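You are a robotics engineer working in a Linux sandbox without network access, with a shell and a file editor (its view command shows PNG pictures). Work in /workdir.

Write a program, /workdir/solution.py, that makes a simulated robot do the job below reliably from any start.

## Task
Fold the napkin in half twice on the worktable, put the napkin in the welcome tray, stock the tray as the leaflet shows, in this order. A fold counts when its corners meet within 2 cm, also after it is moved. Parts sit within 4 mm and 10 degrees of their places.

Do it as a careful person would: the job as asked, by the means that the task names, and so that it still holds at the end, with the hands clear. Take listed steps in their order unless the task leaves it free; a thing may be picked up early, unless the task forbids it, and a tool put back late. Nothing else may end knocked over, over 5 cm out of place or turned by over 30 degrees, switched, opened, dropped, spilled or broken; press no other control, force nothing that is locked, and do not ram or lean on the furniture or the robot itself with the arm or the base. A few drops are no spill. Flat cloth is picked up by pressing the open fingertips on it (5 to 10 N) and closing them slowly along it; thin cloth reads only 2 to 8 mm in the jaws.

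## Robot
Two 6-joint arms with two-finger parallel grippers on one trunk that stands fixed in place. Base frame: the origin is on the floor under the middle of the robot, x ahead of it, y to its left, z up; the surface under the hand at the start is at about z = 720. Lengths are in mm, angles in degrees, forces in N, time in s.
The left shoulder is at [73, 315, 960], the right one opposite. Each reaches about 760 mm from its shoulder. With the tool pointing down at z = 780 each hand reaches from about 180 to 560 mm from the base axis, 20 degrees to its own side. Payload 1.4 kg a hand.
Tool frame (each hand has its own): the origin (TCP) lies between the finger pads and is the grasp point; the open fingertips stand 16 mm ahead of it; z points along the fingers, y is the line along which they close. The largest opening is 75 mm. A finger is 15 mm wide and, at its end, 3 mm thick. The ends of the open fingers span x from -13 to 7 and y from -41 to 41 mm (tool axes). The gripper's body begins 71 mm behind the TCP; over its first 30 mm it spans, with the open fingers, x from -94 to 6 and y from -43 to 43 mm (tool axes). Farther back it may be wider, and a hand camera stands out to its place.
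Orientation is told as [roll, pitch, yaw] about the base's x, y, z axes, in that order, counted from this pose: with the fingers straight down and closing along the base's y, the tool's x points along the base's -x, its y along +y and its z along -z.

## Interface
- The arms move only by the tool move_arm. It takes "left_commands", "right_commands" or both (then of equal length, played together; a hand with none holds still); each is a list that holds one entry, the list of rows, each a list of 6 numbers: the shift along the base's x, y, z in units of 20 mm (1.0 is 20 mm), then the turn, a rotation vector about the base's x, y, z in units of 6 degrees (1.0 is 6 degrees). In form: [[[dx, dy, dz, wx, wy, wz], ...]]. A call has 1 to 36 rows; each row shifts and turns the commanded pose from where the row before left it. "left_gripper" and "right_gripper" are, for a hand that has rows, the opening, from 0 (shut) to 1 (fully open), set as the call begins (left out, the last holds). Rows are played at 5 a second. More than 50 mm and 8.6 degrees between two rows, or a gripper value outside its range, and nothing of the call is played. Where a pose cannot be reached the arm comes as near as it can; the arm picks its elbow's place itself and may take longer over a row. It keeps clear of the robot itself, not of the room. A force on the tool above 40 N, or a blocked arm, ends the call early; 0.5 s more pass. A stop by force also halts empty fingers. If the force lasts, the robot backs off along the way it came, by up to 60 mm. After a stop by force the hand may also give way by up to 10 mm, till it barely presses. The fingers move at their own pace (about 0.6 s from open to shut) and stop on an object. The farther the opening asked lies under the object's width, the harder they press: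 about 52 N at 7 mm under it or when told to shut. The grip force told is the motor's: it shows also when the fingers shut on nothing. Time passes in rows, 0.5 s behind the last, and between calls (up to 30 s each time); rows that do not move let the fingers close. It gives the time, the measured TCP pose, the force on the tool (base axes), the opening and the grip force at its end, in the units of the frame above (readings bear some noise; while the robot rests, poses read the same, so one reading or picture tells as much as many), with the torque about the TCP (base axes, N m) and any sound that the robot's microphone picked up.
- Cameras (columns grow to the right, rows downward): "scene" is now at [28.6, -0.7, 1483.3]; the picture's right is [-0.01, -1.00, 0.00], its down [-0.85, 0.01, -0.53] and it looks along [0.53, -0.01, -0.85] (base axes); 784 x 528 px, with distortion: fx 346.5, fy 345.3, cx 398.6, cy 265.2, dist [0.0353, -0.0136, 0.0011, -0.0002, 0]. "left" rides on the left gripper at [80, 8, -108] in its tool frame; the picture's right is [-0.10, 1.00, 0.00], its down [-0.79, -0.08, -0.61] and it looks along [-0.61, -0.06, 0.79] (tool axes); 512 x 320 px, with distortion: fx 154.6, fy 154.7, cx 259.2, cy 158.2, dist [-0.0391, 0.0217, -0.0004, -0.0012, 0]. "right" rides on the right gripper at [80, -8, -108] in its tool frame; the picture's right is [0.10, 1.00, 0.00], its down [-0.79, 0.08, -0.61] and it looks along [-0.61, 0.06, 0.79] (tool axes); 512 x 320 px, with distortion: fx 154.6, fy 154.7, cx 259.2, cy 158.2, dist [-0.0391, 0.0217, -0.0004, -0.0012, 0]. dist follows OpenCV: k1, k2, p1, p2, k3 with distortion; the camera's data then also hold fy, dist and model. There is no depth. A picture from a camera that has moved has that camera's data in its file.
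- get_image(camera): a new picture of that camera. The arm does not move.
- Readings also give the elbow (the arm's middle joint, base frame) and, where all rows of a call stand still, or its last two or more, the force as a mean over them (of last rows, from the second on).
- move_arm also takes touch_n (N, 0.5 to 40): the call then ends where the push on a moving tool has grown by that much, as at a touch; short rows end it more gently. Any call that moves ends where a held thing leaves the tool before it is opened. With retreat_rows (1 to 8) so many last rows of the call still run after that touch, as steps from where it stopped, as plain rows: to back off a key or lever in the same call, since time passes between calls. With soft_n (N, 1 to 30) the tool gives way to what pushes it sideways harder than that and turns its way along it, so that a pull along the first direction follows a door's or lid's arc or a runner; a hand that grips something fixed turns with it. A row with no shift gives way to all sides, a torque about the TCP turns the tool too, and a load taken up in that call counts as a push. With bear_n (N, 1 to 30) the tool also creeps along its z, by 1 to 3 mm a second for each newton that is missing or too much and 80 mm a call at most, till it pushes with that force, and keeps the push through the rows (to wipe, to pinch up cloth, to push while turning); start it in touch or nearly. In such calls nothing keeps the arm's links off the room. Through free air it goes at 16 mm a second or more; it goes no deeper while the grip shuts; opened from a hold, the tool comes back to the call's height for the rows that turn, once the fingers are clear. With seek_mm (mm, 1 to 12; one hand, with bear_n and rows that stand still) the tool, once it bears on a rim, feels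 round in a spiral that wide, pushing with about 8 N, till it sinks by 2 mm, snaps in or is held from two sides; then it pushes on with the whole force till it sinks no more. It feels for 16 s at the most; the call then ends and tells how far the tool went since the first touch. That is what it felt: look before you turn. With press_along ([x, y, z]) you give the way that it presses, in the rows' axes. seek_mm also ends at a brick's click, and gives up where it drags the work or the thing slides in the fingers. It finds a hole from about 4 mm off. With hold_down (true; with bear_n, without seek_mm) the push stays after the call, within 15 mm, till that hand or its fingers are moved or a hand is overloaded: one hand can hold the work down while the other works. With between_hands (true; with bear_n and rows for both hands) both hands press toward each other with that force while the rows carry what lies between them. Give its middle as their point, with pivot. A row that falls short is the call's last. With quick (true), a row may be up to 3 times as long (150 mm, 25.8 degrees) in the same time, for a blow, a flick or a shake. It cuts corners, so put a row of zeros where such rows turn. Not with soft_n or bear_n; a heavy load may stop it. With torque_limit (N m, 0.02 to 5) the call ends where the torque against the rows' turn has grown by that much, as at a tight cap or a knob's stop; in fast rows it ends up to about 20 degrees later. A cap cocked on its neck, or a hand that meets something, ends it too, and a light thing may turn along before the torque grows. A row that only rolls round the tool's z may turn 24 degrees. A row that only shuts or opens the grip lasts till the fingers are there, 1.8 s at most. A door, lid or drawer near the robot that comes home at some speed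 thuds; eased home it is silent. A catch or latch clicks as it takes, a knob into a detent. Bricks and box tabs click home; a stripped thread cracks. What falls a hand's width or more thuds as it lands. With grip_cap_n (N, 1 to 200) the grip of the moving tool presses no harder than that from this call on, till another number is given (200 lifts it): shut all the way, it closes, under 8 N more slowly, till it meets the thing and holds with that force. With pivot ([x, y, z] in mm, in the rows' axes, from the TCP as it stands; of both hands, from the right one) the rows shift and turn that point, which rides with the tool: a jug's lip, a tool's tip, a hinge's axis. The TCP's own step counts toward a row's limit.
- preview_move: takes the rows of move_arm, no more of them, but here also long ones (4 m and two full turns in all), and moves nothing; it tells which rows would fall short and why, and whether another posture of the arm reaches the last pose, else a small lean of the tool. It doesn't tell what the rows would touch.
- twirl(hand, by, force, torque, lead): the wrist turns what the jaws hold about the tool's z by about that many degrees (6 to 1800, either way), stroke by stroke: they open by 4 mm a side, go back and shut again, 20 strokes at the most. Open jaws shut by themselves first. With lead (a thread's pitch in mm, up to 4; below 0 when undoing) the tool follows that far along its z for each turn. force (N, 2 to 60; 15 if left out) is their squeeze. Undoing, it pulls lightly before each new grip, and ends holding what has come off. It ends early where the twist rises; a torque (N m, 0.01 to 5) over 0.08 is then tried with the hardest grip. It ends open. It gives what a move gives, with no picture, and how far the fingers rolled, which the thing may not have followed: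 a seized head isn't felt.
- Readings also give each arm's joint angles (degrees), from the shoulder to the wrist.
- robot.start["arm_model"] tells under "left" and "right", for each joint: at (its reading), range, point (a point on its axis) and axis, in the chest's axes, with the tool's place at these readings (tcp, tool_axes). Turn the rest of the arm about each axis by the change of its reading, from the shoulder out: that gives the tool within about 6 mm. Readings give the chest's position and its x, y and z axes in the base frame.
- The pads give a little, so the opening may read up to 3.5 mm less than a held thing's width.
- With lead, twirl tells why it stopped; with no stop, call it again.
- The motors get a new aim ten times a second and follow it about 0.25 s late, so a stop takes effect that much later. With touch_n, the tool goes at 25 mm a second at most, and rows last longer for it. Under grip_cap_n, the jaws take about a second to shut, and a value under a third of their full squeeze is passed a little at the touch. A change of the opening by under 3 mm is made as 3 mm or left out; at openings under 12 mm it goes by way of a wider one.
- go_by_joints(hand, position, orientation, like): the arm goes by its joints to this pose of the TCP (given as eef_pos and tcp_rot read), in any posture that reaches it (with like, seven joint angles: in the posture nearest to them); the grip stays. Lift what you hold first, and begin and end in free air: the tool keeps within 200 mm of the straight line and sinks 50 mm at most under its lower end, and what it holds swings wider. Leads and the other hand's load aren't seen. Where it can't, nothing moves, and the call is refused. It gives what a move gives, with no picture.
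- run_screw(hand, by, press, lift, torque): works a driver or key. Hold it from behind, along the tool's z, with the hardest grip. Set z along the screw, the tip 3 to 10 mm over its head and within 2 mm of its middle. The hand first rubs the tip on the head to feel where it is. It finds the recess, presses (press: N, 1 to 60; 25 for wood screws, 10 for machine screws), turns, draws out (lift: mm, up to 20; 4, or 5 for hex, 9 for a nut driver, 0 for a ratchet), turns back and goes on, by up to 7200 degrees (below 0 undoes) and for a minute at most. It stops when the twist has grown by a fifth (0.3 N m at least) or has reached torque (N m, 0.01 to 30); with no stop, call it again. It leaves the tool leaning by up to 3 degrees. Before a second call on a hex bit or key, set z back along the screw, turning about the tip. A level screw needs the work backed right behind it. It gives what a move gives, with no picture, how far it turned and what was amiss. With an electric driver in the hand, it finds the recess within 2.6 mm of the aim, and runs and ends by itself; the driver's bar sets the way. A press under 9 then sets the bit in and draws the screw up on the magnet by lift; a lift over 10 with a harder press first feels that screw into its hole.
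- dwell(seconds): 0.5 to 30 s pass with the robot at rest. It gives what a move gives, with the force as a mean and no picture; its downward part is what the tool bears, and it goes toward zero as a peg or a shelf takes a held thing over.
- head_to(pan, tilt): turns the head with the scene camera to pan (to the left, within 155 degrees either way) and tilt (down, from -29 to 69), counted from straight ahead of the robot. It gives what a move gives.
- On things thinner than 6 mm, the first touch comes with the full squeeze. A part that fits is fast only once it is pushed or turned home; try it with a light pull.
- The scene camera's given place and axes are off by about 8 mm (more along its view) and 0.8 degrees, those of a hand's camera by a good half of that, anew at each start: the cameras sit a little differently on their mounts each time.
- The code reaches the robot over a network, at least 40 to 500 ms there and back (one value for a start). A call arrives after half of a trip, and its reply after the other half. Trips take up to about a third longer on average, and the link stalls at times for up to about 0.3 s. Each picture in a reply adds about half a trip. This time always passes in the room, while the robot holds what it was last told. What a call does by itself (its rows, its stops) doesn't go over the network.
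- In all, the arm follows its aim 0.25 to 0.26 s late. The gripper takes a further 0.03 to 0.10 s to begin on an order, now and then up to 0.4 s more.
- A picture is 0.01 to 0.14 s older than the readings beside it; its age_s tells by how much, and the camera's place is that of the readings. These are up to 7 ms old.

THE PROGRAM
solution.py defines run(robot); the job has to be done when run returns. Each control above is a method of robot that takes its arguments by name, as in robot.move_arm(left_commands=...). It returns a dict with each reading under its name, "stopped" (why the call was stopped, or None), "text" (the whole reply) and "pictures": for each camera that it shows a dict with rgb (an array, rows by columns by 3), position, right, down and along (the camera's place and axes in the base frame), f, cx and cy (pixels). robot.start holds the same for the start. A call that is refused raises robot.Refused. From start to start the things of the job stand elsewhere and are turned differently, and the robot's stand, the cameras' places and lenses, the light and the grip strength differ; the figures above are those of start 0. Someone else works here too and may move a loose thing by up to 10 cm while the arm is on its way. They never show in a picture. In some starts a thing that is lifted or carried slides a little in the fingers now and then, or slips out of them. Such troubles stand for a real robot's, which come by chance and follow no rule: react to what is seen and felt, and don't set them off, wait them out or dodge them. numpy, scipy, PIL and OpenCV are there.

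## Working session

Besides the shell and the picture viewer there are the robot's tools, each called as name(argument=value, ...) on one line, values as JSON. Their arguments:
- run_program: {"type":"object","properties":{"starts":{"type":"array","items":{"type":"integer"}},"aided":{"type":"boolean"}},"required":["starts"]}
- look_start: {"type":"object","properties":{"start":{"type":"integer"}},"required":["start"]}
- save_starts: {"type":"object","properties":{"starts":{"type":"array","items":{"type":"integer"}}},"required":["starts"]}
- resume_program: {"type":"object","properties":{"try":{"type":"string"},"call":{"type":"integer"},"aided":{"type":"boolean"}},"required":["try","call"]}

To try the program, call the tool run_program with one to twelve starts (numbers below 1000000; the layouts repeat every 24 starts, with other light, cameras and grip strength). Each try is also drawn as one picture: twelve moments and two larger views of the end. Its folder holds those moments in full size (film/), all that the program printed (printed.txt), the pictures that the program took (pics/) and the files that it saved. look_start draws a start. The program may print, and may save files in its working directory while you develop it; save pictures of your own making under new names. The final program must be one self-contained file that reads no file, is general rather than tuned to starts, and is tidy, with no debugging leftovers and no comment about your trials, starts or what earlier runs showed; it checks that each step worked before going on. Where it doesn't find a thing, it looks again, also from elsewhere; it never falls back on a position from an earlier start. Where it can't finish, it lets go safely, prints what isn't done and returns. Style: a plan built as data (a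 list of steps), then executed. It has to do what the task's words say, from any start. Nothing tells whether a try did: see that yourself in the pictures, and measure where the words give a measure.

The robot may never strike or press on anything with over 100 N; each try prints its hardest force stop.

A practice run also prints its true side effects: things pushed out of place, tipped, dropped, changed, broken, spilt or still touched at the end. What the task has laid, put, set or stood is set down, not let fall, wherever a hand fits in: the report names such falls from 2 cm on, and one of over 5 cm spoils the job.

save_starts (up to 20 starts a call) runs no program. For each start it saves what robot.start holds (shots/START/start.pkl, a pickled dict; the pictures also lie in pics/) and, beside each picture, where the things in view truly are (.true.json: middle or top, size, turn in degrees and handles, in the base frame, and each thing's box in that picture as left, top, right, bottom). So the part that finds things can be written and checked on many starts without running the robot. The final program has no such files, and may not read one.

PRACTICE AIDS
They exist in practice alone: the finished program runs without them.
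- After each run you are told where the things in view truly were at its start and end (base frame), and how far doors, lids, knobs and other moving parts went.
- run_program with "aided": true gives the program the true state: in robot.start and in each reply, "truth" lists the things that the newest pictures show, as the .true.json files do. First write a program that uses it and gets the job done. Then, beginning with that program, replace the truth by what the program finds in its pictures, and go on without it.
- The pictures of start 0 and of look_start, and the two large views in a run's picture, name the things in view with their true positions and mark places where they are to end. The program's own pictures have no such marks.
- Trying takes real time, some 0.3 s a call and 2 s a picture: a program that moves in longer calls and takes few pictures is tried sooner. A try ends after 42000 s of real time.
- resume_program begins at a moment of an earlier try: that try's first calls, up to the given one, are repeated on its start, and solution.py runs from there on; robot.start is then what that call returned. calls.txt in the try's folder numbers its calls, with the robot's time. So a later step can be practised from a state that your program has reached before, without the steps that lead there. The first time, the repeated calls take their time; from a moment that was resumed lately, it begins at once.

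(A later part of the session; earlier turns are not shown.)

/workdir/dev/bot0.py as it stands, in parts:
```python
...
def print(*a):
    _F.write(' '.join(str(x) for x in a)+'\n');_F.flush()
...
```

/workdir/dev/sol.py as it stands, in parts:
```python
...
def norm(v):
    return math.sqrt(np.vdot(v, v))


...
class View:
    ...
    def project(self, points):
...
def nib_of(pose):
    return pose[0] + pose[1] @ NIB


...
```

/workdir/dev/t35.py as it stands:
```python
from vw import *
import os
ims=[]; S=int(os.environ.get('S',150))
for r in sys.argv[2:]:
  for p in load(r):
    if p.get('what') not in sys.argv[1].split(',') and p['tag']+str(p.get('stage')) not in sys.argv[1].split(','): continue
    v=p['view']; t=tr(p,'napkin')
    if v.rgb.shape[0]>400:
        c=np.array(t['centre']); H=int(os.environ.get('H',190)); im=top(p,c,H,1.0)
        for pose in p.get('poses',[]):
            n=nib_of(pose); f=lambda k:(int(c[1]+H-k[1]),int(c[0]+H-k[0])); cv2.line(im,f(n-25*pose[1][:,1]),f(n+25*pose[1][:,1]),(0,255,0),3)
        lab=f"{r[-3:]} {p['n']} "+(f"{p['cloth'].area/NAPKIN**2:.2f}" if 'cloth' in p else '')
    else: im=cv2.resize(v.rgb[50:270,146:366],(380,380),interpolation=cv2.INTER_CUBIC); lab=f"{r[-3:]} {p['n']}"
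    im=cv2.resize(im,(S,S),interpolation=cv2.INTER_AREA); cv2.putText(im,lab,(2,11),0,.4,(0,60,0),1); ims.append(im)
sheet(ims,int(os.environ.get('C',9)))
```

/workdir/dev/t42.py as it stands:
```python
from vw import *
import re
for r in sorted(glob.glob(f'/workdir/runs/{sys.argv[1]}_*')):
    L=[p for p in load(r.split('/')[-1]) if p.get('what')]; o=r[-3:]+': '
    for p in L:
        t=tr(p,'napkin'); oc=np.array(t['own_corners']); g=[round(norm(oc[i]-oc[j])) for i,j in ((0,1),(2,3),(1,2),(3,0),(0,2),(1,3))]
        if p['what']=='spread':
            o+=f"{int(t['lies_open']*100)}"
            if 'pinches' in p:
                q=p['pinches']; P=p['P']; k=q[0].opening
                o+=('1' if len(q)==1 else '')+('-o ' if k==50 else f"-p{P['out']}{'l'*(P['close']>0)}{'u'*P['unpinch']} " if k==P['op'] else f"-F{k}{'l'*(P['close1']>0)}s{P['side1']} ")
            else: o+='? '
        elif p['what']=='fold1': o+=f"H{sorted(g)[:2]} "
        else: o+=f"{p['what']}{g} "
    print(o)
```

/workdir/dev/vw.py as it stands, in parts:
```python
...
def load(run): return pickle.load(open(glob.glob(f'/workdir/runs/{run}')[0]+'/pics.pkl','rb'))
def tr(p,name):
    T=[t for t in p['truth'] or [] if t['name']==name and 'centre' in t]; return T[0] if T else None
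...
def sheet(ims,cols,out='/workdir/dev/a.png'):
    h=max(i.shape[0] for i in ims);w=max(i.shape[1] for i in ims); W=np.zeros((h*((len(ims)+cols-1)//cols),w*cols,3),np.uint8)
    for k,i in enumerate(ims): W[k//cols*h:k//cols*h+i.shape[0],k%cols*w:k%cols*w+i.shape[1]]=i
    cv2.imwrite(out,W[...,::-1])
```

```bash
cd /workdir/dev; python t42.py 057 | cut -c1-600; for r in ../runs/057_*; do echo $r; grep TROUBLE $r/log.txt | sed 's/^\[[^]]*\]//' | cut -c1-70 | sort | uniq -c | sort -rn | head -4; done | head -c 5000
```

```text
240: 20-o 57-o 72-o 88-p6u 88-p11u 88-p11 85-p11l 88-p11 84-p6 83-p6u 87-o 83-p6lu 83-p11l 83-p11lu 83-p6u 83-p11l 83-p11l 83-p11 83-p11 83-p11l 83-p11lu 83-p11lu 83-p11 83-p6u 83-p11lu 83? 
241: 20-o 49-o 82-p6l 25-o 471-o 36-o 60-p6u 80-p6 92-F44s1 H[22, 25] fold2[31, 8, 37, 24, 32, 31] tray[28, 10, 37, 5, 13, 33] 
242: 20-o 78-p6l 78-p11lu 78-p6 78-p11lu 78-p11l 75-o 81-p6 92-p11u 94-o 91-p11l 95-p11u 89-p11 87-p11l 82-p11u 83-p6l 82-p6u 82-p6 82-p11l 82-p11u 82-p6l 82-p11l 82-p6l 82-p6 82-p11u 82-p6l 82-p11 82-p6u 82-p6lu 82-p11 82-p11lu 82? 
243: 20-o 59-p6lu 59-p6l 561-o 34-o 59-o 59-o 70-p6 67-o 72-p11lu 72-o 72-p11 81-p6u 80-p11lu 84-p11lu 80-o 90-p11l 86-p11u 84? 
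247: 20-o 63-p6u 86-p6l 86-p11 86-p6l 86-p11 86-p11lu 86-p6u 86-p11u 86-p11l 86-p6l 85-p11u 84-p11u 83-p11u 91-F62s-1 H[9, 27] 41-o 51-o 66-p11l 68-p6 86-p6lu 90-p11l 89? 
248: 20-o 50-o 49-o 90-F62ls-1 77-p11lu 79-p6l 90-p11u 85-p11l 82-p6u 89-p6 81-o 93-p11l 81-p6u 79-p6l 76-p6 79-p11lu 77-p6l 80-p6u 95-p11u 82? 
250: 20-o 56-o 86-p11 86-p11u 84-o 88-p11u 88-p11l 90-p6lu 90-p11l 87-p6 88-p11l 89-p11 88-p11 91-p6 95-F44ls-1 91-o 93-p11u 60-o 67? 
254: 20-o 77-p6l 77-o 67-o 81-p6u 81-p6l 81-p11lu 81-p6lu 81-p6 81-p11lu 81-p11l 81-p11u 81-p11 81-p6 81-p6l 81-p11u 81-p11 81-p6 81-p11 81-p6lu 81-p6lu 81-p6lu 81-p11 81-p6u 81-p11lu 81-p6lu 81-p6l 81-p6lu 81-p6l 81-p6 81-p6u 81-p6lu 81-p6u 81-p6lu 81-p6l 81-p11lu 81-p11l 81-p11u 81-p11 81-p11u 81-p6u 81-p11 81-p6l 81-p11 81-p6lu 81-p11lu 81-p6l 81-p6lu 81-p11l 81-p6 81-p6lu 81-p6 81-p6u 81-p11lu 81-p6u 81-p11l 81-p11 81-p11l 81-p11l 81-p11l 81-p11l 81-p6lu 81-p11l 81-p11l 81-p11 81-p11l 81-p11 81-p6lu 81-p11u 81-p11 81-p11lu 81-p6u 81-p11l 81? 
255: 20-o 56-p6lu 60-o 87-p11l 85-o 71-p11 78-p11l 83-p11l 82-p6l 78-o 79-p6l 80-p11lu 82-p11u 78-p11u 84-o 85-p11u 86-o 81? 
258: 20-o 56-o 92-F44ls1 H[5, 8] fold2[43, 5, 16, 38, 43, 14] tray[38, 11, 13, 27, 36, 13] 231-o 24-o 28-o 34-o 68-o 92-F44s1 H[3, 16] fold2[5, 6, 12, 17, 16, 13] tray[8, 7, 12, 16, 19, 12] 
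260: 201-o 38-o 42-o 621-o 401-o 461-o 481-o 451-o 391-o 37-o 63-p11 83-p11lu 84-o 69-p6lu 671-o 33-o 49? 
261: 20-o 60-p11 70-o 72-p6u 87-p6u 79-p6u 65-p11 561-o 36-o 34-o 26-o 22? 
../runs/057_start240
      1  TROUBLE the right hand cannot reach [322. -92. 872.] [36.3, 35.9]
      1  TROUBLE the right hand cannot reach [ 325. -102.  874.] [36.3, 35.9]
      1  TROUBLE the right hand cannot reach [ 321. -102.  877.] [36.3, 35.9]
      1  TROUBLE the right hand cannot reach [ 308. -109.  887.] [39.4, 39.0]
../runs/057_start241
      1  TROUBLE the napkin is not in the fingers [30.1, 30.1]
../runs/057_start242
      8  TROUBLE the right hand cannot reach [ 346. -173.  790.] [35.9, 35.6]
      7  TROUBLE the right hand cannot reach [ 346. -167.  790.] [39.0, 38.5]
      1  TROUBLE the right hand cannot reach [625.  11. 739.] [29.9, 29.9]
      1  TROUBLE the right hand cannot reach [377. -72. 790.] [29.9, 29.6]
../runs/057_start243
      1  TROUBLE the right hand cannot reach [ 585. -106.  738.] [32.1, 31.6]
      1  TROUBLE the napkin is not in the fingers [30.5, 30.5]
      1  TROUBLE the napkin is not in the fingers [30.2, 30.5]
      1  TROUBLE the napkin is not in the fingers [30.0, 29.7]
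../runs/057_start247
      2  TROUBLE the left hand cannot reach [369. 116. 790.] [36.2, 36.2]
      1  TROUBLE the right hand cannot reach [ 627. -276.  737.] [29.8, 29.8]
      1  TROUBLE the napkin is not in the fingers [30.5, 30.2]
      1  TROUBLE the napkin is not in the fingers [30.2, 30.2]
../runs/057_start248
      1  TROUBLE the napkin is not in the fingers [30.4, 30.4]
      1  TROUBLE the napkin is not in the fingers [30.0, 29.6]
      1  TROUBLE the napkin is not in the fingers ['    self.check_held(poses)
      1  TROUBLE the fingers jammed on the table [30.4, 29.6]
../runs/057_start250
      1  TROUBLE the fingers jammed on the table [30.4, 29.6]
      1  TROUBLE the fingers jammed on the table [30.3, 30.4]
      1  TROUBLE the fingers jammed on the table [29.8, 29.8]
      1  TROUBLE the fingers jammed on the table ['    self.pinch(lay.pinches)
../runs/057_start254
     35  TROUBLE a hand fell short of its way [38.9, 38.6]
     34  TROUBLE a hand fell short of its way [35.7, 35.7]
      1  TROUBLE the napkin is not in the fingers [30.4, 30.4]
../runs/057_start255
      1  TROUBLE the napkin is not in the fingers [30.4, 29.9]
      1  TROUBLE the fingers jammed on the table [30.4, 30.4]
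      1  TROUBLE the fingers jammed on the table [30.4, 30.1]
      1  TROUBLE the fingers jammed on the table [29.7, 30.6]
../runs/057_start258
      1  TROUBLE the napkin is not in the fingers ['    self.check_held(poses)
../runs/057_start260
      1  TROUBLE the napkin is not in the fingers [30.2, 30.4]
      1  TROUBLE a hand fell short of its way [30.4, 29.8]
../runs/057_start261
      1  TROUBLE the napkin is not in the fingers [30.3, 29.9]
      1  TROUBLE the left hand cannot reach [580. 211. 735.] [29.9, 29.8]
      1  TROUBLE stopped in row 2 (right hand): the force on the tool passed i
```

```bash
cd /workdir/dev; cat vw.py | head -40; S=170 C=9 python t35.py spread 057_start248 057_start250 057_start255
```

```text
import sys,pickle,glob; sys.path.insert(0,'/workdir/dev')
from sol import *
def load(run): return pickle.load(open(glob.glob(f'/workdir/runs/{run}')[0]+'/pics.pkl','rb'))
def tr(p,name):
    T=[t for t in p['truth'] or [] if t['name']==name and 'centre' in t]; return T[0] if T else None
def top(p,c,half=200,res=1.0,z=722,label='',mark=True):
    s=np.arange(half,-half,-res); x,y=np.meshgrid(c[0]+s,c[1]+s,indexing='ij'); v=p['view']
    P=np.stack([x,y,np.full(x.shape,z)],-1); uv=v.project(P)
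    im=cv2.remap(v.rgb,uv[...,0].astype('f4'),uv[...,1].astype('f4'),cv2.INTER_CUBIC)
    t=tr(p,'napkin')
    if t and mark:
        for i,k in enumerate(t['own_corners']):
            k=v.p+(np.array(k)-v.p)*(z-v.p[2])/(k[2]-v.p[2]); q=(int((c[1]+half-k[1])/res),int((c[0]+half-k[0])/res))
            cv2.circle(im,q,3,(0,0,255),-1); cv2.putText(im,str(i),(q[0]+5,q[1]),0,.5,(0,0,255),1)
    cv2.putText(im,label,(3,14),0,.5,(0,90,0),2); return im
def sheet(ims,cols,out='/workdir/dev/a.png'):
    h=max(i.shape[0] for i in ims);w=max(i.shape[1] for i in ims); W=np.zeros((h*((len(ims)+cols-1)//cols),w*cols,3),np.uint8)
    for k,i in enumerate(ims): W[k//cols*h:k//cols*h+i.shape[0],k%cols*w:k%cols*w+i.shape[1]]=i
    cv2.imwrite(out,W[...,::-1])
```

View /workdir/dev/a.png

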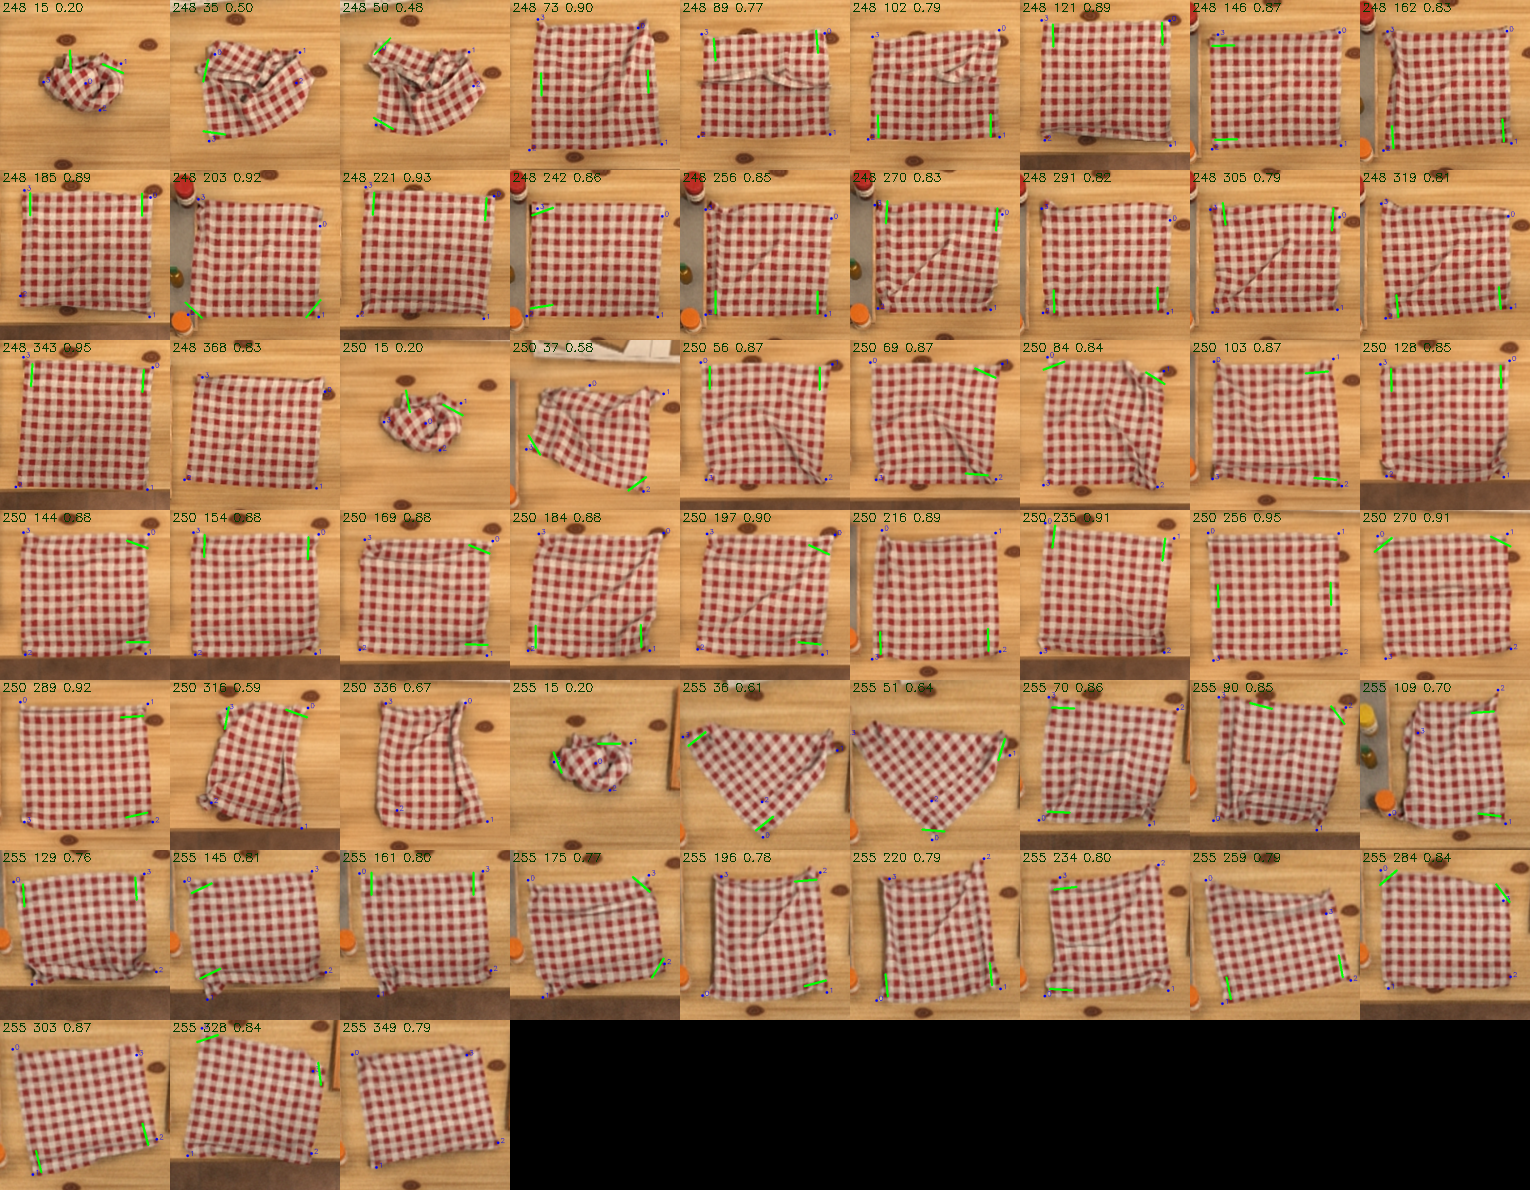

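```bash
cd /workdir/runs; for r in 040_* 041_* 042_* 043_* 044_*; do [ -f $r/log.txt ] && echo -n "$r: " && grep -E "SEE|TROUBLE" $r/log.txt | sed -E 's/^\[[^]]*\] //; s/SEE spread.*true ([0-9.]+).*/\1/; s/SEE (fold[12]|tray).*true [0-9.]+ (\[[^]]*\]).*/\1\2/; s/TROUBLE (.{14}).*/!\1/' | tr '\n' ' ' | cut -c1-330; done; ls /workdir/dev/src_old4; diff <(sed -n '/def two_hand_spreads/,/def one_hand/p' /workdir/dev/src_old4/m_napkin.py) /dev/null | cut -c1-170 | head -50
```

```text
040_start192: 0.2 0.63 0.9 fold1[282, 290, 10, 3, 288, 284] fold2[6, 20, 36, 50, 41, 46] 0.27 0.25 0.29 !the napkin is  0.32 0.42 0.57 !the napkin is  0.58 0.88 0.87 
040_start193: 0.2 0.36 0.51 0.88 0.95 fold1[293, 285, 13, 17, 298, 280] !the napkin is  0.35 !a hand fell sh !a hand fell sh !a hand fell sh !a hand fell sh !a hand fell sh !a hand fell sh !a hand fell sh !a hand fell sh !a hand fell sh !a hand fell sh !a hand fell sh !a hand fell sh !a hand fell sh !a hand fell sh !a hand fell sh !a hand fel
040_start195: 0.2 0.57 0.89 0.89 !the napkin is  0.82 0.81 0.5 0.65 0.83 0.9 0.9 !stopped in row 0.86 0.9 0.53 0.68 0.83 0.86 !the napkin is  0.83 
040_start196: 0.2 !the napkin is  0.33 0.57 0.73 !the fingers ja 0.75 !the napkin is  0.7 0.77 0.39 !stopped in row 0.19 0.17 0.25 !stopped in row 0.28 0.31 0.43 0.9 fold1[9, 11, 286, 284, 281, 289] fold2[19, 34, 19, 42, 32, 45] SEE tray [26, 15, 190, 150, 166, 175] [[ 45.9  87.8   1. ] 
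040_start197: 0.2 0.54 0.71 0.88 0.91 fold1[16, 14, 282, 286, 298, 270] fold2[13, 21, 34, 40, 37, 31] SEE tray [22, 42, 39, 10, 49, 13] [[ -76.   58.   15.] 0.4 0.45 0.46 0.48 0.46 0.5 0.74 0.87 0.86 !a hand fell sh 
040_start202: 0.2 0.61 !the napkin is  0.57 0.72 !stopped in row 0.2 0.37 !the hands cann 0.23 0.35 0.64 0.82 0.6 0.72 0.58 0.45 0.77 0.88 0.82 0.9 fold1[291, 278, 18, 22, 298, 271] !the napkin is  
040_start206: 0.2 !the napkin is  0.19 0.58 0.75 0.86 !the napkin is  0.89 !the napkin is  0.29 0.66 0.61 0.61 0.49 0.72 0.85 0.89 0.93 fold1[25, 18, 279, 297, 296, 279] 
040_start207: 0.2 0.63 !the napkin is  0.31 0.66 0.62 0.38 0.77 0.86 0.85 0.73 0.89 0.88 !stopped in row 0.82 0.84 0.46 0.74 0.88 0.93 fold1[10, 14, 295, 284, 297, 282] !there is no ro 
040_start208: 0.2 0.56 0.92 fold1[292, 278, 4, 29, 293, 276] 0.49 !a hand fell sh !a hand fell sh !a hand fell sh !a hand fell sh !a hand fell sh !a hand fell sh !a hand fell sh !a hand fell sh !a hand fell sh !a hand fell sh !a hand fell sh !a hand fell sh !a hand fell sh !a hand fell sh !a hand fell sh !a hand fell sh !a hand fell sh !a han
040_start210: 0.2 0.55 0.65 !the napkin is  0.65 0.76 0.85 0.82 !a hand fell sh 0.82 0.9 !a hand fell sh !a hand fell sh !a hand fell sh !a hand fell sh !a hand fell sh !a hand fell sh !a hand fell sh !a hand fell sh !a hand fell sh !a hand fell sh !a hand fell sh !a hand fell sh !a hand fell sh !a hand fell sh !a hand fell sh !a hand fell sh
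040_start214: 0.2 0.58 0.93 fold1[293, 295, 4, 10, 293, 294] !there is no ro 0.5 0.48 !stopped in row 0.49 0.48 0.44 0.83 !a hand fell sh 0.32 0.45 0.89 
040_start215: 0.2 !the napkin is  0.2 0.5 0.75 0.81 0.88 0.89 0.91 fold1[293, 290, 11, 12, 299, 284] !a hand fell sh 0.39 !the hands cann 0.21 0.43 !a hand fell sh 0.84 0.85 0.87 0.9 fold1[8, 30, 293, 268, 297, 263] 
041_start216: 0.2 0.45 !the napkin is  0.45 !the napkin is  0.45 0.91 fold1[289, 286, 21, 26, 288, 289] !the napkin is  0.38 0.61 0.92 0.94 fold1[289, 286, 27, 19, 304, 271] TROUBLE bad strip 0.96 fold1[291, 285, 12, 13, 296, 280] fold2[8, 24, 21, 16, 27, 9] SEE tray [3, 34, 39, 10, 42, 8] [[43.0, -83.0, 1.0], [40.0, -84.0, 1.0], [7.0, -104.0
041_start217: 0.2 0.56 0.73 !the napkin is  0.76 !stopped in row 0.75 !stopped in row 0.75 0.74 0.88 0.8 !stopped in row 0.79 0.74 !stopped in row 0.75 0.85 0.9 !stopped in row 0.86 !the napkin is  0.87 0.92 
041_start218: 0.2 0.75 0.92 fold1[70, 15, 256, 287, 299, 245] TROUBLE bad strip !no unfold ["   0.49 0.46 0.43 0.44 0.37 0.46 0.62 0.82 !the napkin is  0.83 0.84 0.72 
041_start219: 0.2 0.56 0.71 !the napkin is  0.7 0.78 0.86 !stopped in row 0.86 0.85 fold1[24, 17, 274, 280, 294, 259] !the napkin is  0.35 0.37 0.57 !the napkin is  0.6 0.74 0.89 fold1[29, 9, 277, 284, 292, 269] TROUBLE bad strip 
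041_start221: 0.2 0.55 0.78 0.64 0.87 !stopped in row 0.86 0.82 !the napkin is  0.82 0.92 fold1[255, 279, 18, 20, 267, 266] !the napkin is  0.32 0.3 0.46 0.46 
041_start225: 0.2 0.5 0.65 0.8 0.92 fold1[12, 27, 288, 263, 285, 266] TROUBLE bad strip !no unfold ["   0.49 0.95 fold1[13, 16, 290, 277, 291, 276] !there is no ro 0.43 0.44 0.63 !the napkin is  0.63 0.82 0.86 !a hand fell sh 0.86 0.81 
041_start226: 0.2 0.4 !a hand fell sh 0.28 !the napkin is  0.28 0.38 0.45 0.39 0.91 !the napkin is  0.91 !the napkin is  0.93 fold1[19, 12, 289, 282, 286, 287] fold2[39, 16, 31, 41, 39, 27] 0.34 0.56 !the napkin is  0.62 !the napkin is  0.61 0.83 
041_start230: 0.2 !the napkin is  0.2 0.58 !a hand fell sh 0.91 fold1[18, 5, 282, 279, 283, 279] fold2[175, 153, 17, 81, 170, 158] 0.3 0.62 !the napkin is  0.63 !stopped in row 0.65 !a hand fell sh 0.65 0.39 0.7 0.9 fold1[14, 13, 290, 281, 293, 279] !the napkin is  
041_start232: 0.2 0.6 !stopped in row 0.61 !the napkin is  0.62 0.97 fold1[287, 275, 5, 19, 292, 271] fold2[27, 38, 10, 43, 36, 39] SEE tray [31, 20, 8, 46, 39, 22] [[80.0, -16.0, 7.0], [82.0, 15.0, 2.0], [83.0, 23.0, 1.0], [63.0, 27.0, 1.0]] 0.47 0.58 0.71 0.87 0.92 fold1[271, 264, 23, 50, 290, 243] TROUBLE bad strip !the napkin is  0.48 0.5
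041_start234: 0.2 0.55 !stopped in row 0.54 0.65 0.87 0.88 fold1[8, 21, 284, 279, 289, 273] fold2[99, 66, 18, 26, 90, 77] 0.41 0.59 !the napkin is  0.57 0.83 0.94 fold1[277, 272, 6, 23, 283, 267] fold2[23, 147, 111, 225, 94, 232] 
041_start237: 0.2 0.58 0.82 0.77 0.79 0.8 0.88 !stopped in row 0.86 0.86 !the napkin is  0.85 !the napkin is  0.86 0.87 !stopped in row 0.89 !the napkin is  0.89 fold1[271, 298, 27, 31, 296, 274] TROUBLE bad strip 
041_start239: 0.2 0.41 !stopped in row 0.42 !the napkin is  0.44 !the right hand 0.44 0.42 !a hand fell sh 0.26 0.44 0.59 !the fingers ja 0.57 0.9 !stopped in row 0.2 0.48 0.37 0.52 0.75 0.8 
043_start136: SEE half area 0.48 sides [140. 285. 140. 288.] true 0.5 [4, 9, 287, 292, 290, 289] [1. 1. 9. 1.] SEE half area 0.44 sides [135. 249. 148. 269.] true 0.46 [17, 27, 221, 213, 237, 198] [3. 1. 6. 2.] SEE half area 0.46 sides [137. 258. 140. 299.] true 0.47 [11, 31, 253, 233, 262, 225] [ 1.  1. 11.  1.] 
044_start136: SEE half area 0.48 sides [140. 285. 140. 288.] true 0.5 [4, 9, 287, 292, 290, 289] [1. 1. 9. 1.] SEE half area 0.45 sides [139. 261. 146. 276.] true 0.47 [14, 8, 233, 244, 245, 232] [3. 1. 8. 1.] SEE half area 0.47 sides [138. 263. 143. 298.] true 0.49 [11, 8, 256, 263, 266, 253] [1. 2. 6. 1.] 
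a_geometry.py
b_table.py
c_arms.py
d_room.py
e_tray.py
g_cloth.py
k_hands.py
m_napkin.py
1,37d0
<     def two_hand_spreads(self, cloth):
<         """Lays that take the napkin by the ends of a hem and draw it out with that hem in front."""
<         choices = []
<         for merit, start, end in cloth.hems()[:8] if cloth.area > 0.3 * NAPKIN ** 2 else cloth.far_sides():
<             if min(start.hold[0][0], end.hold[0][0]) > self.table.low[0] + 15:
<                 merit -= 250 * (self.was_held(start) and self.was_held(end))
<                 for side, bends in ((1, (end, start)), (-1, (start, end))):
<                     spin = abs(wrap(90 * side - bearing(end.point - start.point)))
<                     if spin < 125:
<                         choices.append((merit - 0.2 * spin + 25 * side, side, bends))
<         for _, side, bends in sorted(choices, key=lambda choice: -choice[0])[:6]:
<             pinches = self.hem_pinches(cloth, bends) or self.choose_pinches({arm: Pinch(*bend.hold) for arm, bend in zip(self.arms, bends)}, 80)
<             for place in self.free_places()[:3] if pinches else []:
<                 yield self.plan_lay(pinches, self.long_slope(place + side * (HALF - 8) * X, side * X, NAPKIN - 14), Y, NAPKIN - 8)
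< 
<     def hem_pinches(self, cloth, bends):
<         """Pinches that leave no crease in two square corners."""
<         if max(bend.angle for bend in bends) > 125 or cloth.area < 0.4 * NAPKIN ** 2 or P['style'] == 'old':
<             return None
<         wishes = {}
<         for arm, bend, other in zip(self.arms, bends, bends[::-1]):
<             along = unit(other.point - bend.point)
<             inward = np.cross(Z, along) * np.sign(np.cross(Z, along) @ (cloth.middle - bend.point))
<             slant = max(1 / np.tan(np.radians(bend.angle)), 0)
<             if P['style'] == 'par':
<                 depth = P['op'] / 2 + P['out']
<                 wishes[arm] = Pinch(bend.point + (RIDGE_INSET + slant * (depth + P['op'] / 3)) * along + depth * inward, bearing(along), P['op'])
<             elif P['style'] == 'perp':
<                 depth = P['op'] / 2 + P['out']
<                 wishes[arm] = Pinch(bend.point + (depth + slant * 17) * along + 17 * inward, bearing(inward), P['op'])
<             else:
<                 wishes[arm] = Pinch(bend.point + (P['op'] / 2 + P['out'] + 6) / np.tan(np.radians(bend.angle / 2)) * bend.inward, bearing(bend.inward), P['op'])
<         pinches = self.choose_pinches(wishes, 20)
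<         HOOK('style', bool(pinches))
<         return pinches
< 
<     def one_hand_spreads(self, cloth):
```

```bash
cd /workdir/dev; cat > t43.py <<'E'
from vw import *
import os
# close-ups of true corners from hand pictures: run n0 n1
ims=[]; S=int(os.environ.get('S',190))
for r in sys.argv[1:]:
  L=load(r); last=None
  for i,p in enumerate(L):
    if p['tag'] not in('left','right'): continue
    t=tr(p,'napkin')
    if not t or t['lies_open']<.75: continue
    v=p['view']; oc=np.array(t['own_corners']); k=np.linalg.norm(oc-nib_of(p['pose']),axis=1).argmin()
    if norm(oc[k]-nib_of(p['pose']))>110 or oc[k][2]<724: continue
    u=v.project(oc[k]); im=cv2.getRectSubPix(v.rgb,(64,64),(float(u[0]),float(u[1]))); im=cv2.resize(im,(S,S),interpolation=cv2.INTER_CUBIC)
    cv2.circle(im,(S//2,S//2),2,(0,0,255),-1); cv2.putText(im,f"{r[-3:]} {p['n']} z{oc[k][2]-720:.0f}",(2,11),0,.4,(0,60,0),1); ims.append(im)
print(len(ims)); sheet(ims[:32],8)
E
python t43.py 057_start248 057_start250 057_start243 057_start255 057_start247; grep -h -A1 -E "  shut" ../runs/057_start2{48,50}/log.txt | grep -v "^--" | cut -c1-170 | head -30
```

```text
42
[24 48s 97r]    shut l open 1.6 sq 49.5 off [-4.8 -5.2 -1.4] F [-2.5  2.1 11. ] r open 2.0 sq 50.5 off [ 2.   9.2 -3. ] F [-1.4  0.6  9.9]
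[25 50s 109r]    lifted l open 1.6 sq 50.3 off [ 1.6  4.4 17.8] F [ 0.2  0.1 -1.4] r open 2.0 sq 49.3 off [ -2.3 -11.9  21. ] F [-1.2  0.5 -2.3]
[44 102s 305r]    shut l open 0.6 sq 0.0 off [ 1.  -6.  -4.3] F [-0.1  1.1 10.5] r open 3.0 sq 15.6 off [-2.8  1.1  0.4] F [ 1.3 -0.2  8.1]
[45 104s 319r]    lifted l open 1.0 sq 0.1 off [-3.3  6.8 24.2] F [-0.3  0.4 -2.4] r open 2.6 sq 12.8 off [-0.9 -3.6 15.5] F [ 0.2 -0.6 -2.5]
[60 143s 396r]    shut l open 2.0 sq 27.4 off [ 0.1 -5.7 -2.7] F [-1.4  0.7 13.2] r open 2.0 sq 50.2 off [-1.3  4.9 -3.2] F [4.3 2.5 8.7]
[61 145s 406r]    lifted l open 2.0 sq 27.1 off [ 0.6  6.  25.2] F [-0.7  0.8 -2.1] r open 2.0 sq 50.2 off [ 5.2  0.4 36.3] F [-3.9 -1.7 -0.3]
[83 203s 599r]    shut l open 2.0 sq 50.5 off [-2.7  3.  -5.3] F [ 0.   0.5 10.5] r open 2.4 sq 1.1 off [ 0.7  1.3 -5.8] F [-3.7  0.3  9.6]
[84 204s 608r]    lifted l open 2.0 sq 50.4 off [ 0.6  2.2 20.7] F [-0.2 -0.3 -2.7] r open 2.4 sq 1.7 off [ 2.4 -0.2 24.5] F [ 0.5  0.5 -2.3]
[110 264s 717r]    shut l open 2.4 sq 2.1 off [-0.7  1.2 -3.6] F [-2.1  0.9  9. ] r open 2.4 sq 3.1 off [-3.4 -1.7 -2.6] F [-0.4  1.3 11.8]
[111 266s 724r]    lifted l open 2.4 sq 2.2 off [ 0.9 -0.2 24.1] F [ 0.3 -0.5 -2.1] r open 2.4 sq 3.3 off [ 3.5  0.  25.3] F [-0.9 -0.3 -3.1]
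[130 317s 879r]    shut l open 2.2 sq 10.1 off [-0.6  0.7 -0.7] F [-2.8  1.4  9.5] r open 2.0 sq 12.4 off [-2.6 -0.7 -4.1] F [2.7 1.3 9.9]
[131 319s 888r]    lifted l open 2.0 sq 9.6 off [ 7.5 -2.2 31.3] F [ 0.8 -0.9 -2.5] r open 2.0 sq 12.0 off [-1.1  2.2 21.8] F [-1.3  0.4 -2.3]
[156 376s 1054r]    shut l open 2.4 sq 3.8 off [ 1.8 -2.8 -3.5] F [-1.9  1.   6.9] r open 2.2 sq 0.7 off [ 4.7  1.  -3. ] F [-5.8 -5.1 10.5]
[157 377s 1061r]    lifted l open 2.2 sq 3.5 off [ 1.2 -1.2 27.3] F [-0.3  1.  -2.6] r open 2.2 sq 1.1 off [-1.7 -1.3 21.2] F [ 2.5  0.2 -2.3]
[170 410s 1125r]    shut l open 2.2 sq 5.2 off [-2.2  0.3 -4.3] F [-2.8  2.5  9.5] r open 7.2 sq 11.5 off [ 4.1  0.2 -3.2] F [ 0.4 -0.7 12. ]
[171 411s 1133r]    lifted l open 1.8 sq 50.5 off [ 3.3 -0.8 24.5] F [-0.8 -0.2 -2.3] r open 1.6 sq 50.5 off [-3.8  0.6 26.1] F [-0.9 -0.1 -1.9]
[192 462s 1294r]    shut l open 1.8 sq 35.3 off [-3.   1.9 -2.2] F [-2.9  1.4 11. ] r open 1.6 sq 46.8 off [-2.9 -0.1 -4.3] F [-3.  -0.9  9.7]
[193 463s 1304r]    lifted l open 1.8 sq 35.7 off [-2.5  2.1 15.6] F [ 7.  -4.9 -1.1] r open 1.6 sq 46.7 off [-1.   1.2 21.2] F [-1.   0.8 -1.7]
[211 512s 1471r]    shut l open 1.8 sq 49.8 off [ 3.7 -3.3  7.1] F [-3.8  2.9 17.9] r open 3.2 sq 7.1 off [ 2.5 -0.2 -2. ] F [-0.2 -0.6 12.8]
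[212 514s 1478r]    lifted l open 1.8 sq 49.6 off [ 0.4  0.3 28. ] F [ 2.2 -1.9 -2.1] r open 1.8 sq 50.5 off [-1.8  2.1 24.2] F [ 0.6 -0.8 -2.4]
[231 558s 1595r]    shut l open 2.4 sq 3.3 off [ 0.4  0.4 -2. ] F [-1.8  0.8 10. ] r open 2.4 sq 4.1 off [-3.8 -1.1 -3.6] F [-2.9 -0.5 10.8]
[232 560s 1602r]    lifted l open 2.4 sq 2.9 off [ 7.1 -4.4 39. ] F [-3.   2.2  0. ] r open 2.2 sq 2.7 off [ 2.6  1.4 20.3] F [-0.7 -0.6 -1.9]
[250 608s 1733r]    shut l open 1.8 sq 33.3 off [ 0.7 -0.2 -4.2] F [-2.8 -0.3 10.7] r open 0.0 sq 38.7 off [ 5.7 -0.1 -4.9] F [-2.6 -1.4  9. ]
[251 610s 1742r]    ! stopped in row 7 (right hand): the held thing left the tool; the commanded pose is now the measured one
[280 677s 1922r]    shut l open 2.0 sq 16.2 off [ 1.5 -2.2 -2.5] F [ 2.7 -0.5  9.8] r open 2.2 sq 16.2 off [ 5.5 -1.   3. ] F [-1.3  0.7 12.8]
[281 679s 1935r]    lifted l open 2.0 sq 15.8 off [-3.5  3.9 20.7] F [-0.1 -0.1 -2.3] r open 2.2 sq 16.1 off [-3.7  3.8 28. ] F [ 1.4  0.7 -0.8]
[328 789s 2224r]    shut l open 1.8 sq 34.7 off [-0.5  0.7 -3.8] F [-3.9  2.7  8.7] r open 1.8 sq 49.8 off [-0.3 -1.7 -5. ] F [ 0.1 -0.8  9. ]
[329 790s 2235r]    lifted l open 1.8 sq 35.0 off [ 1.7 -1.6 25.7] F [ 0.2  0.3 -2.3] r open 1.8 sq 50.4 off [ 2.3 -0.6 25.6] F [-1.5  1.  -2.2]
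[352 843s 2435r]    shut l open 1.8 sq 50.1 off [-2.6  1.  -2.2] F [-3.9  2.8  6.2] r open 1.8 sq 49.9 off [-1.5 -0.7 -5.8] F [-0.7  0.4 10.8]
[353 845s 2449r]    lifted l open 1.8 sq 49.9 off [ 5.7 -3.7 31.6] F [ 3.6 -2.7 -0.1] r open 1.8 sq 50.5 off [-0.9  2.  21.7] F [ 0.1  0.1 -1.1]
```

View /workdir/dev/a.png

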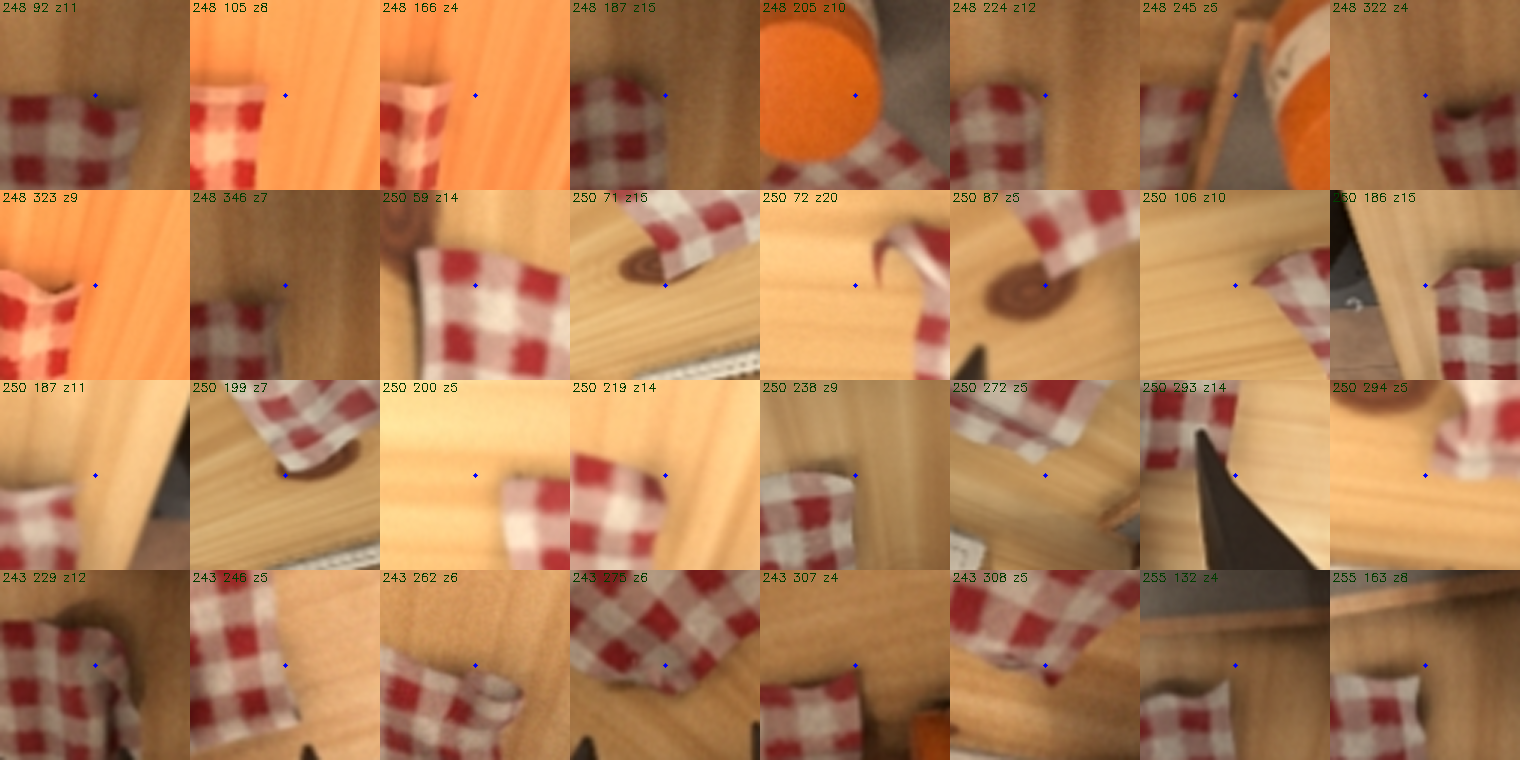

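```bash
cd /workdir/runs; for s in 254 240 242; do grep SEE 057_start$s/log.txt | sed -E 's/area.*true//' | awk 'NR<12 || NR%8==0' | cut -c1-110; done | head -48; for s in 241 258 247; do grep -E "SEE|HANG" 057_start$s/log.txt | tail -n 9 | sed -E 's/area.*true//'| cut -c1-150; done
```

```text
[15 29s 35r] SEE spread  0.2 [88, 141, 112, 94, 69, 176] [0. 5. 1. 1.]
[35 83s 200r] SEE spread  0.77 [275, 295, 285, 126, 271, 390] [1. 1. 3. 4.]
[51 118s 263r] SEE spread  0.77 [278, 290, 269, 142, 263, 404] [1. 1. 2. 2.]
[70 171s 455r] SEE spread  0.67 [188, 274, 227, 173, 255, 336] [1. 1. 2. 2.]
[90 227s 645r] SEE spread  0.81 [234, 264, 276, 263, 362, 372] [ 1.  2. 15.  1.]
[99 254s 673r] SEE spread  0.81 [234, 264, 276, 263, 362, 372] [ 1.  2. 15.  1.]
[108 281s 700r] SEE spread  0.81 [234, 264, 276, 263, 362, 372] [ 1.  2. 15.  1.]
[117 308s 726r] SEE spread  0.81 [234, 264, 276, 263, 362, 372] [ 1.  2. 15.  1.]
[126 336s 754r] SEE spread  0.81 [234, 264, 276, 263, 362, 372] [ 1.  2. 15.  1.]
[135 363s 781r] SEE spread  0.81 [234, 264, 276, 263, 362, 372] [ 1.  2. 15.  1.]
[144 390s 808r] SEE spread  0.81 [234, 264, 276, 263, 362, 372] [ 1.  2. 15.  1.]
[189 524s 945r] SEE spread  0.81 [234, 264, 276, 263, 362, 372] [ 1.  2. 15.  1.]
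[261 740s 1156r] SEE spread  0.81 [234, 264, 276, 263, 362, 372] [ 1.  2. 15.  1.]
[333 955s 1366r] SEE spread  0.81 [234, 264, 276, 263, 362, 372] [ 1.  2. 15.  1.]
[407 1172s 1574r] SEE spread  0.81 [234, 264, 276, 263, 362, 372] [ 1.  2. 15.  1.]
[479 1385s 1778r] SEE spread  0.81 [234, 264, 276, 263, 362, 372] [ 1.  2. 15.  1.]
[551 1601s 1997r] SEE spread  0.81 [234, 264, 276, 263, 362, 372] [ 1.  2. 15.  1.]
[623 1816s 2219r] SEE spread  0.81 [234, 264, 276, 263, 362, 372] [ 1.  2. 15.  1.]
[695 2031s 2457r] SEE spread  0.81 [234, 264, 276, 263, 362, 372] [ 1.  2. 15.  1.]
[15 29s 40r] SEE spread  0.2 [88, 141, 112, 94, 69, 176] [0. 5. 1. 1.]
[35 84s 235r] SEE spread  0.58 [249, 205, 197, 268, 73, 280] [2. 1. 1. 1.]
[52 134s 454r] SEE spread  0.72 [217, 134, 225, 280, 286, 317] [1. 1. 1. 4.]
[72 192s 649r] SEE spread  0.88 [264, 275, 279, 272, 412, 357] [ 1.  1.  1. 10.]
[88 231s 750r] SEE spread  0.88 [265, 281, 273, 258, 414, 345] [1. 1. 1. 4.]
[113 296s 975r] SEE spread  0.88 [272, 284, 293, 261, 407, 376] [1. 1. 1. 2.]
[134 353s 1147r] SEE spread  0.85 [286, 274, 274, 276, 403, 381] [2. 0. 1. 2.]
[149 388s 1220r] SEE spread  0.88 [285, 277, 289, 256, 405, 377] [1. 1. 1. 7.]
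[169 444s 1396r] SEE spread  0.84 [205, 270, 272, 278, 370, 353] [2. 1. 1. 4.]
[191 505s 1598r] SEE spread  0.83 [209, 269, 279, 267, 369, 354] [5. 1. 1. 8.]
[212 562s 1799r] SEE spread  0.87 [220, 270, 282, 269, 378, 359] [7. 0. 1. 1.]
[280 763s 2125r] SEE spread  0.83 [213, 275, 271, 254, 367, 347] [1. 1. 1. 1.]
[384 1061s 2436r] SEE spread  0.83 [213, 275, 271, 254, 367, 347] [1. 1. 1. 1.]
[15 33s 42r] SEE spread  0.2 [88, 141, 112, 94, 69, 176] [0. 5. 1. 1.]
[37 91s 191r] SEE spread  0.78 [221, 268, 281, 133, 299, 319] [ 1. 17.  2.  1.]
[45 104s 204r] SEE spread  0.78 [221, 268, 281, 133, 299, 319] [ 1. 17.  2.  1.]
[53 117s 218r] SEE spread  0.78 [221, 268, 281, 133, 299, 319] [ 1. 17.  2.  1.]
[61 130s 231r] SEE spread  0.78 [221, 268, 281, 133, 299, 319] [ 1. 17.  2.  1.]
[69 143s 245r] SEE spread  0.78 [221, 268, 281, 133, 299, 319] [ 1. 17.  2.  1.]
[84 182s 335r] SEE spread  0.75 [193, 276, 277, 151, 308, 305] [ 1. 33.  1.  1.]
[103 236s 547r] SEE spread  0.81 [277, 250, 248, 254, 385, 341] [1. 1. 5. 2.]
[124 294s 738r] SEE spread  0.92 [278, 273, 279, 273, 409, 370] [1. 1. 4. 1.]
[150 364s 954r] SEE spread  0.94 [285, 270, 283, 275, 410, 376] [ 1. -1.  5.  1.]
[169 419s 1125r] SEE spread  0.91 [245, 277, 278, 261, 398, 350] [1. 1. 5. 1.]
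[281 711s 1874r] SEE spread  0.83 [241, 211, 288, 254, 346, 358] [ 1.  1. 14.  3.]
[386 999s 2195r] SEE spread  0.82 [240, 210, 293, 258, 351, 359] [1. 1. 1. 4.]
[488 1289s 2504r] SEE spread  0.82 [240, 210, 293, 258, 351, 359] [1. 1. 1. 4.]
[132 356s 1148r] SEE spread  0.6 [276, 255, 90, 238, 189, 325] [4. 1. 1. 7.]
[157 420s 1372r] SEE spread  0.8 [263, 243, 265, 265, 390, 341] [-1. 12.  3.  1.]
[178 475s 1529r] SEE spread  0.92 [276, 285, 271, 283, 408, 380] [ 4. 11.  1.  3.]
[192 507s 1619r] HANG 1 [19, 23, 275, 283, 292, 266] [22. 28. 19. 23.]
[198 524s 1659r] SEE fold1  0.48 [25, 22, 280, 277, 297, 261] [1. 9. 1. 2.]
[210 554s 1744r] HANG 2 [28, 16, 41, 42, 37, 36] [34. 51. 40. 42.]
[216 569s 1790r] SEE fold2  0.25 [31, 8, 37, 24, 32, 31] [1. 9. 5. 5.]
[224 589s 1858r] HANG 3 [30, 9, 37, 21, 30, 33] [2. 9. 4. 3.]
[230 603s 1919r] SEE tray [28, 10, 37, 5, 13, 33] [[-64.0, -56.0, 6.0], [-50.0, -32.0, 5.0], [-58.0, -68.0, 5.0], [-65.0, -61.0, 6.0]]
[174 433s 1558r] SEE spread  0.34 [265, 34, 58, 258, 282, 31] [23. 19.  2. 13.]
[194 483s 1723r] SEE spread  0.68 [267, 123, 272, 266, 381, 239] [19.  1.  1.  1.]
[215 542s 1880r] SEE spread  0.92 [278, 271, 287, 287, 395, 400] [ 9.  1.  1. 12.]
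[229 572s 1993r] HANG 1 [13, 8, 288, 284, 288, 284] [21. 19. 31. 28.]
[235 588s 2037r] SEE fold1  0.48 [3, 16, 291, 285, 293, 283] [13. 11.  5. 13.]
[247 618s 2146r] HANG 2 [19, 19, 27, 63, 46, 44] [34. 28. 21. 26.]
[253 631s 2198r] SEE fold2  0.25 [5, 6, 12, 17, 16, 13] [17. 12.  1.  1.]
[264 654s 2291r] HANG 3 [6, 6, 10, 12, 14, 9] [12.  9.  1.  1.]
[270 670s 2368r] SEE tray [8, 7, 12, 16, 19, 12] [[-62.0, 62.0, 16.0], [-57.0, 66.0, 11.0], [-58.0, 72.0, 1.0], [-63.0, 67.0, 1.0]]
[240 594s 1523r] HANG 1 [25, 13, 293, 280, 283, 290] [31. 46. 32. 43.]
[246 611s 1570r] SEE fold1  0.49 [27, 9, 297, 286, 285, 298] [4. 5. 1. 2.]
[260 640s 1627r] SEE spread  0.41 [34, 7, 245, 226, 224, 246] [4. 5. 1. 2.]
[281 697s 1820r] SEE spread  0.51 [251, 27, 248, 278, 261, 248] [ 2.  1.  1. 19.]
[300 754s 2016r] SEE spread  0.66 [259, 108, 293, 276, 382, 210] [1. 1. 4. 4.]
[316 796s 2122r] SEE spread  0.68 [260, 108, 287, 275, 382, 208] [1. 1. 1. 2.]
[337 855s 2350r] SEE spread  0.86 [260, 280, 254, 270, 392, 359] [-20.   0.   1.   1.]
[352 888s 2437r] SEE spread  0.9 [265, 284, 261, 280, 401, 368] [0. 1. 1. 1.]
[365 921s 2511r] SEE spread  0.89 [265, 284, 274, 261, 406, 359] [1. 1. 4. 1.]
```

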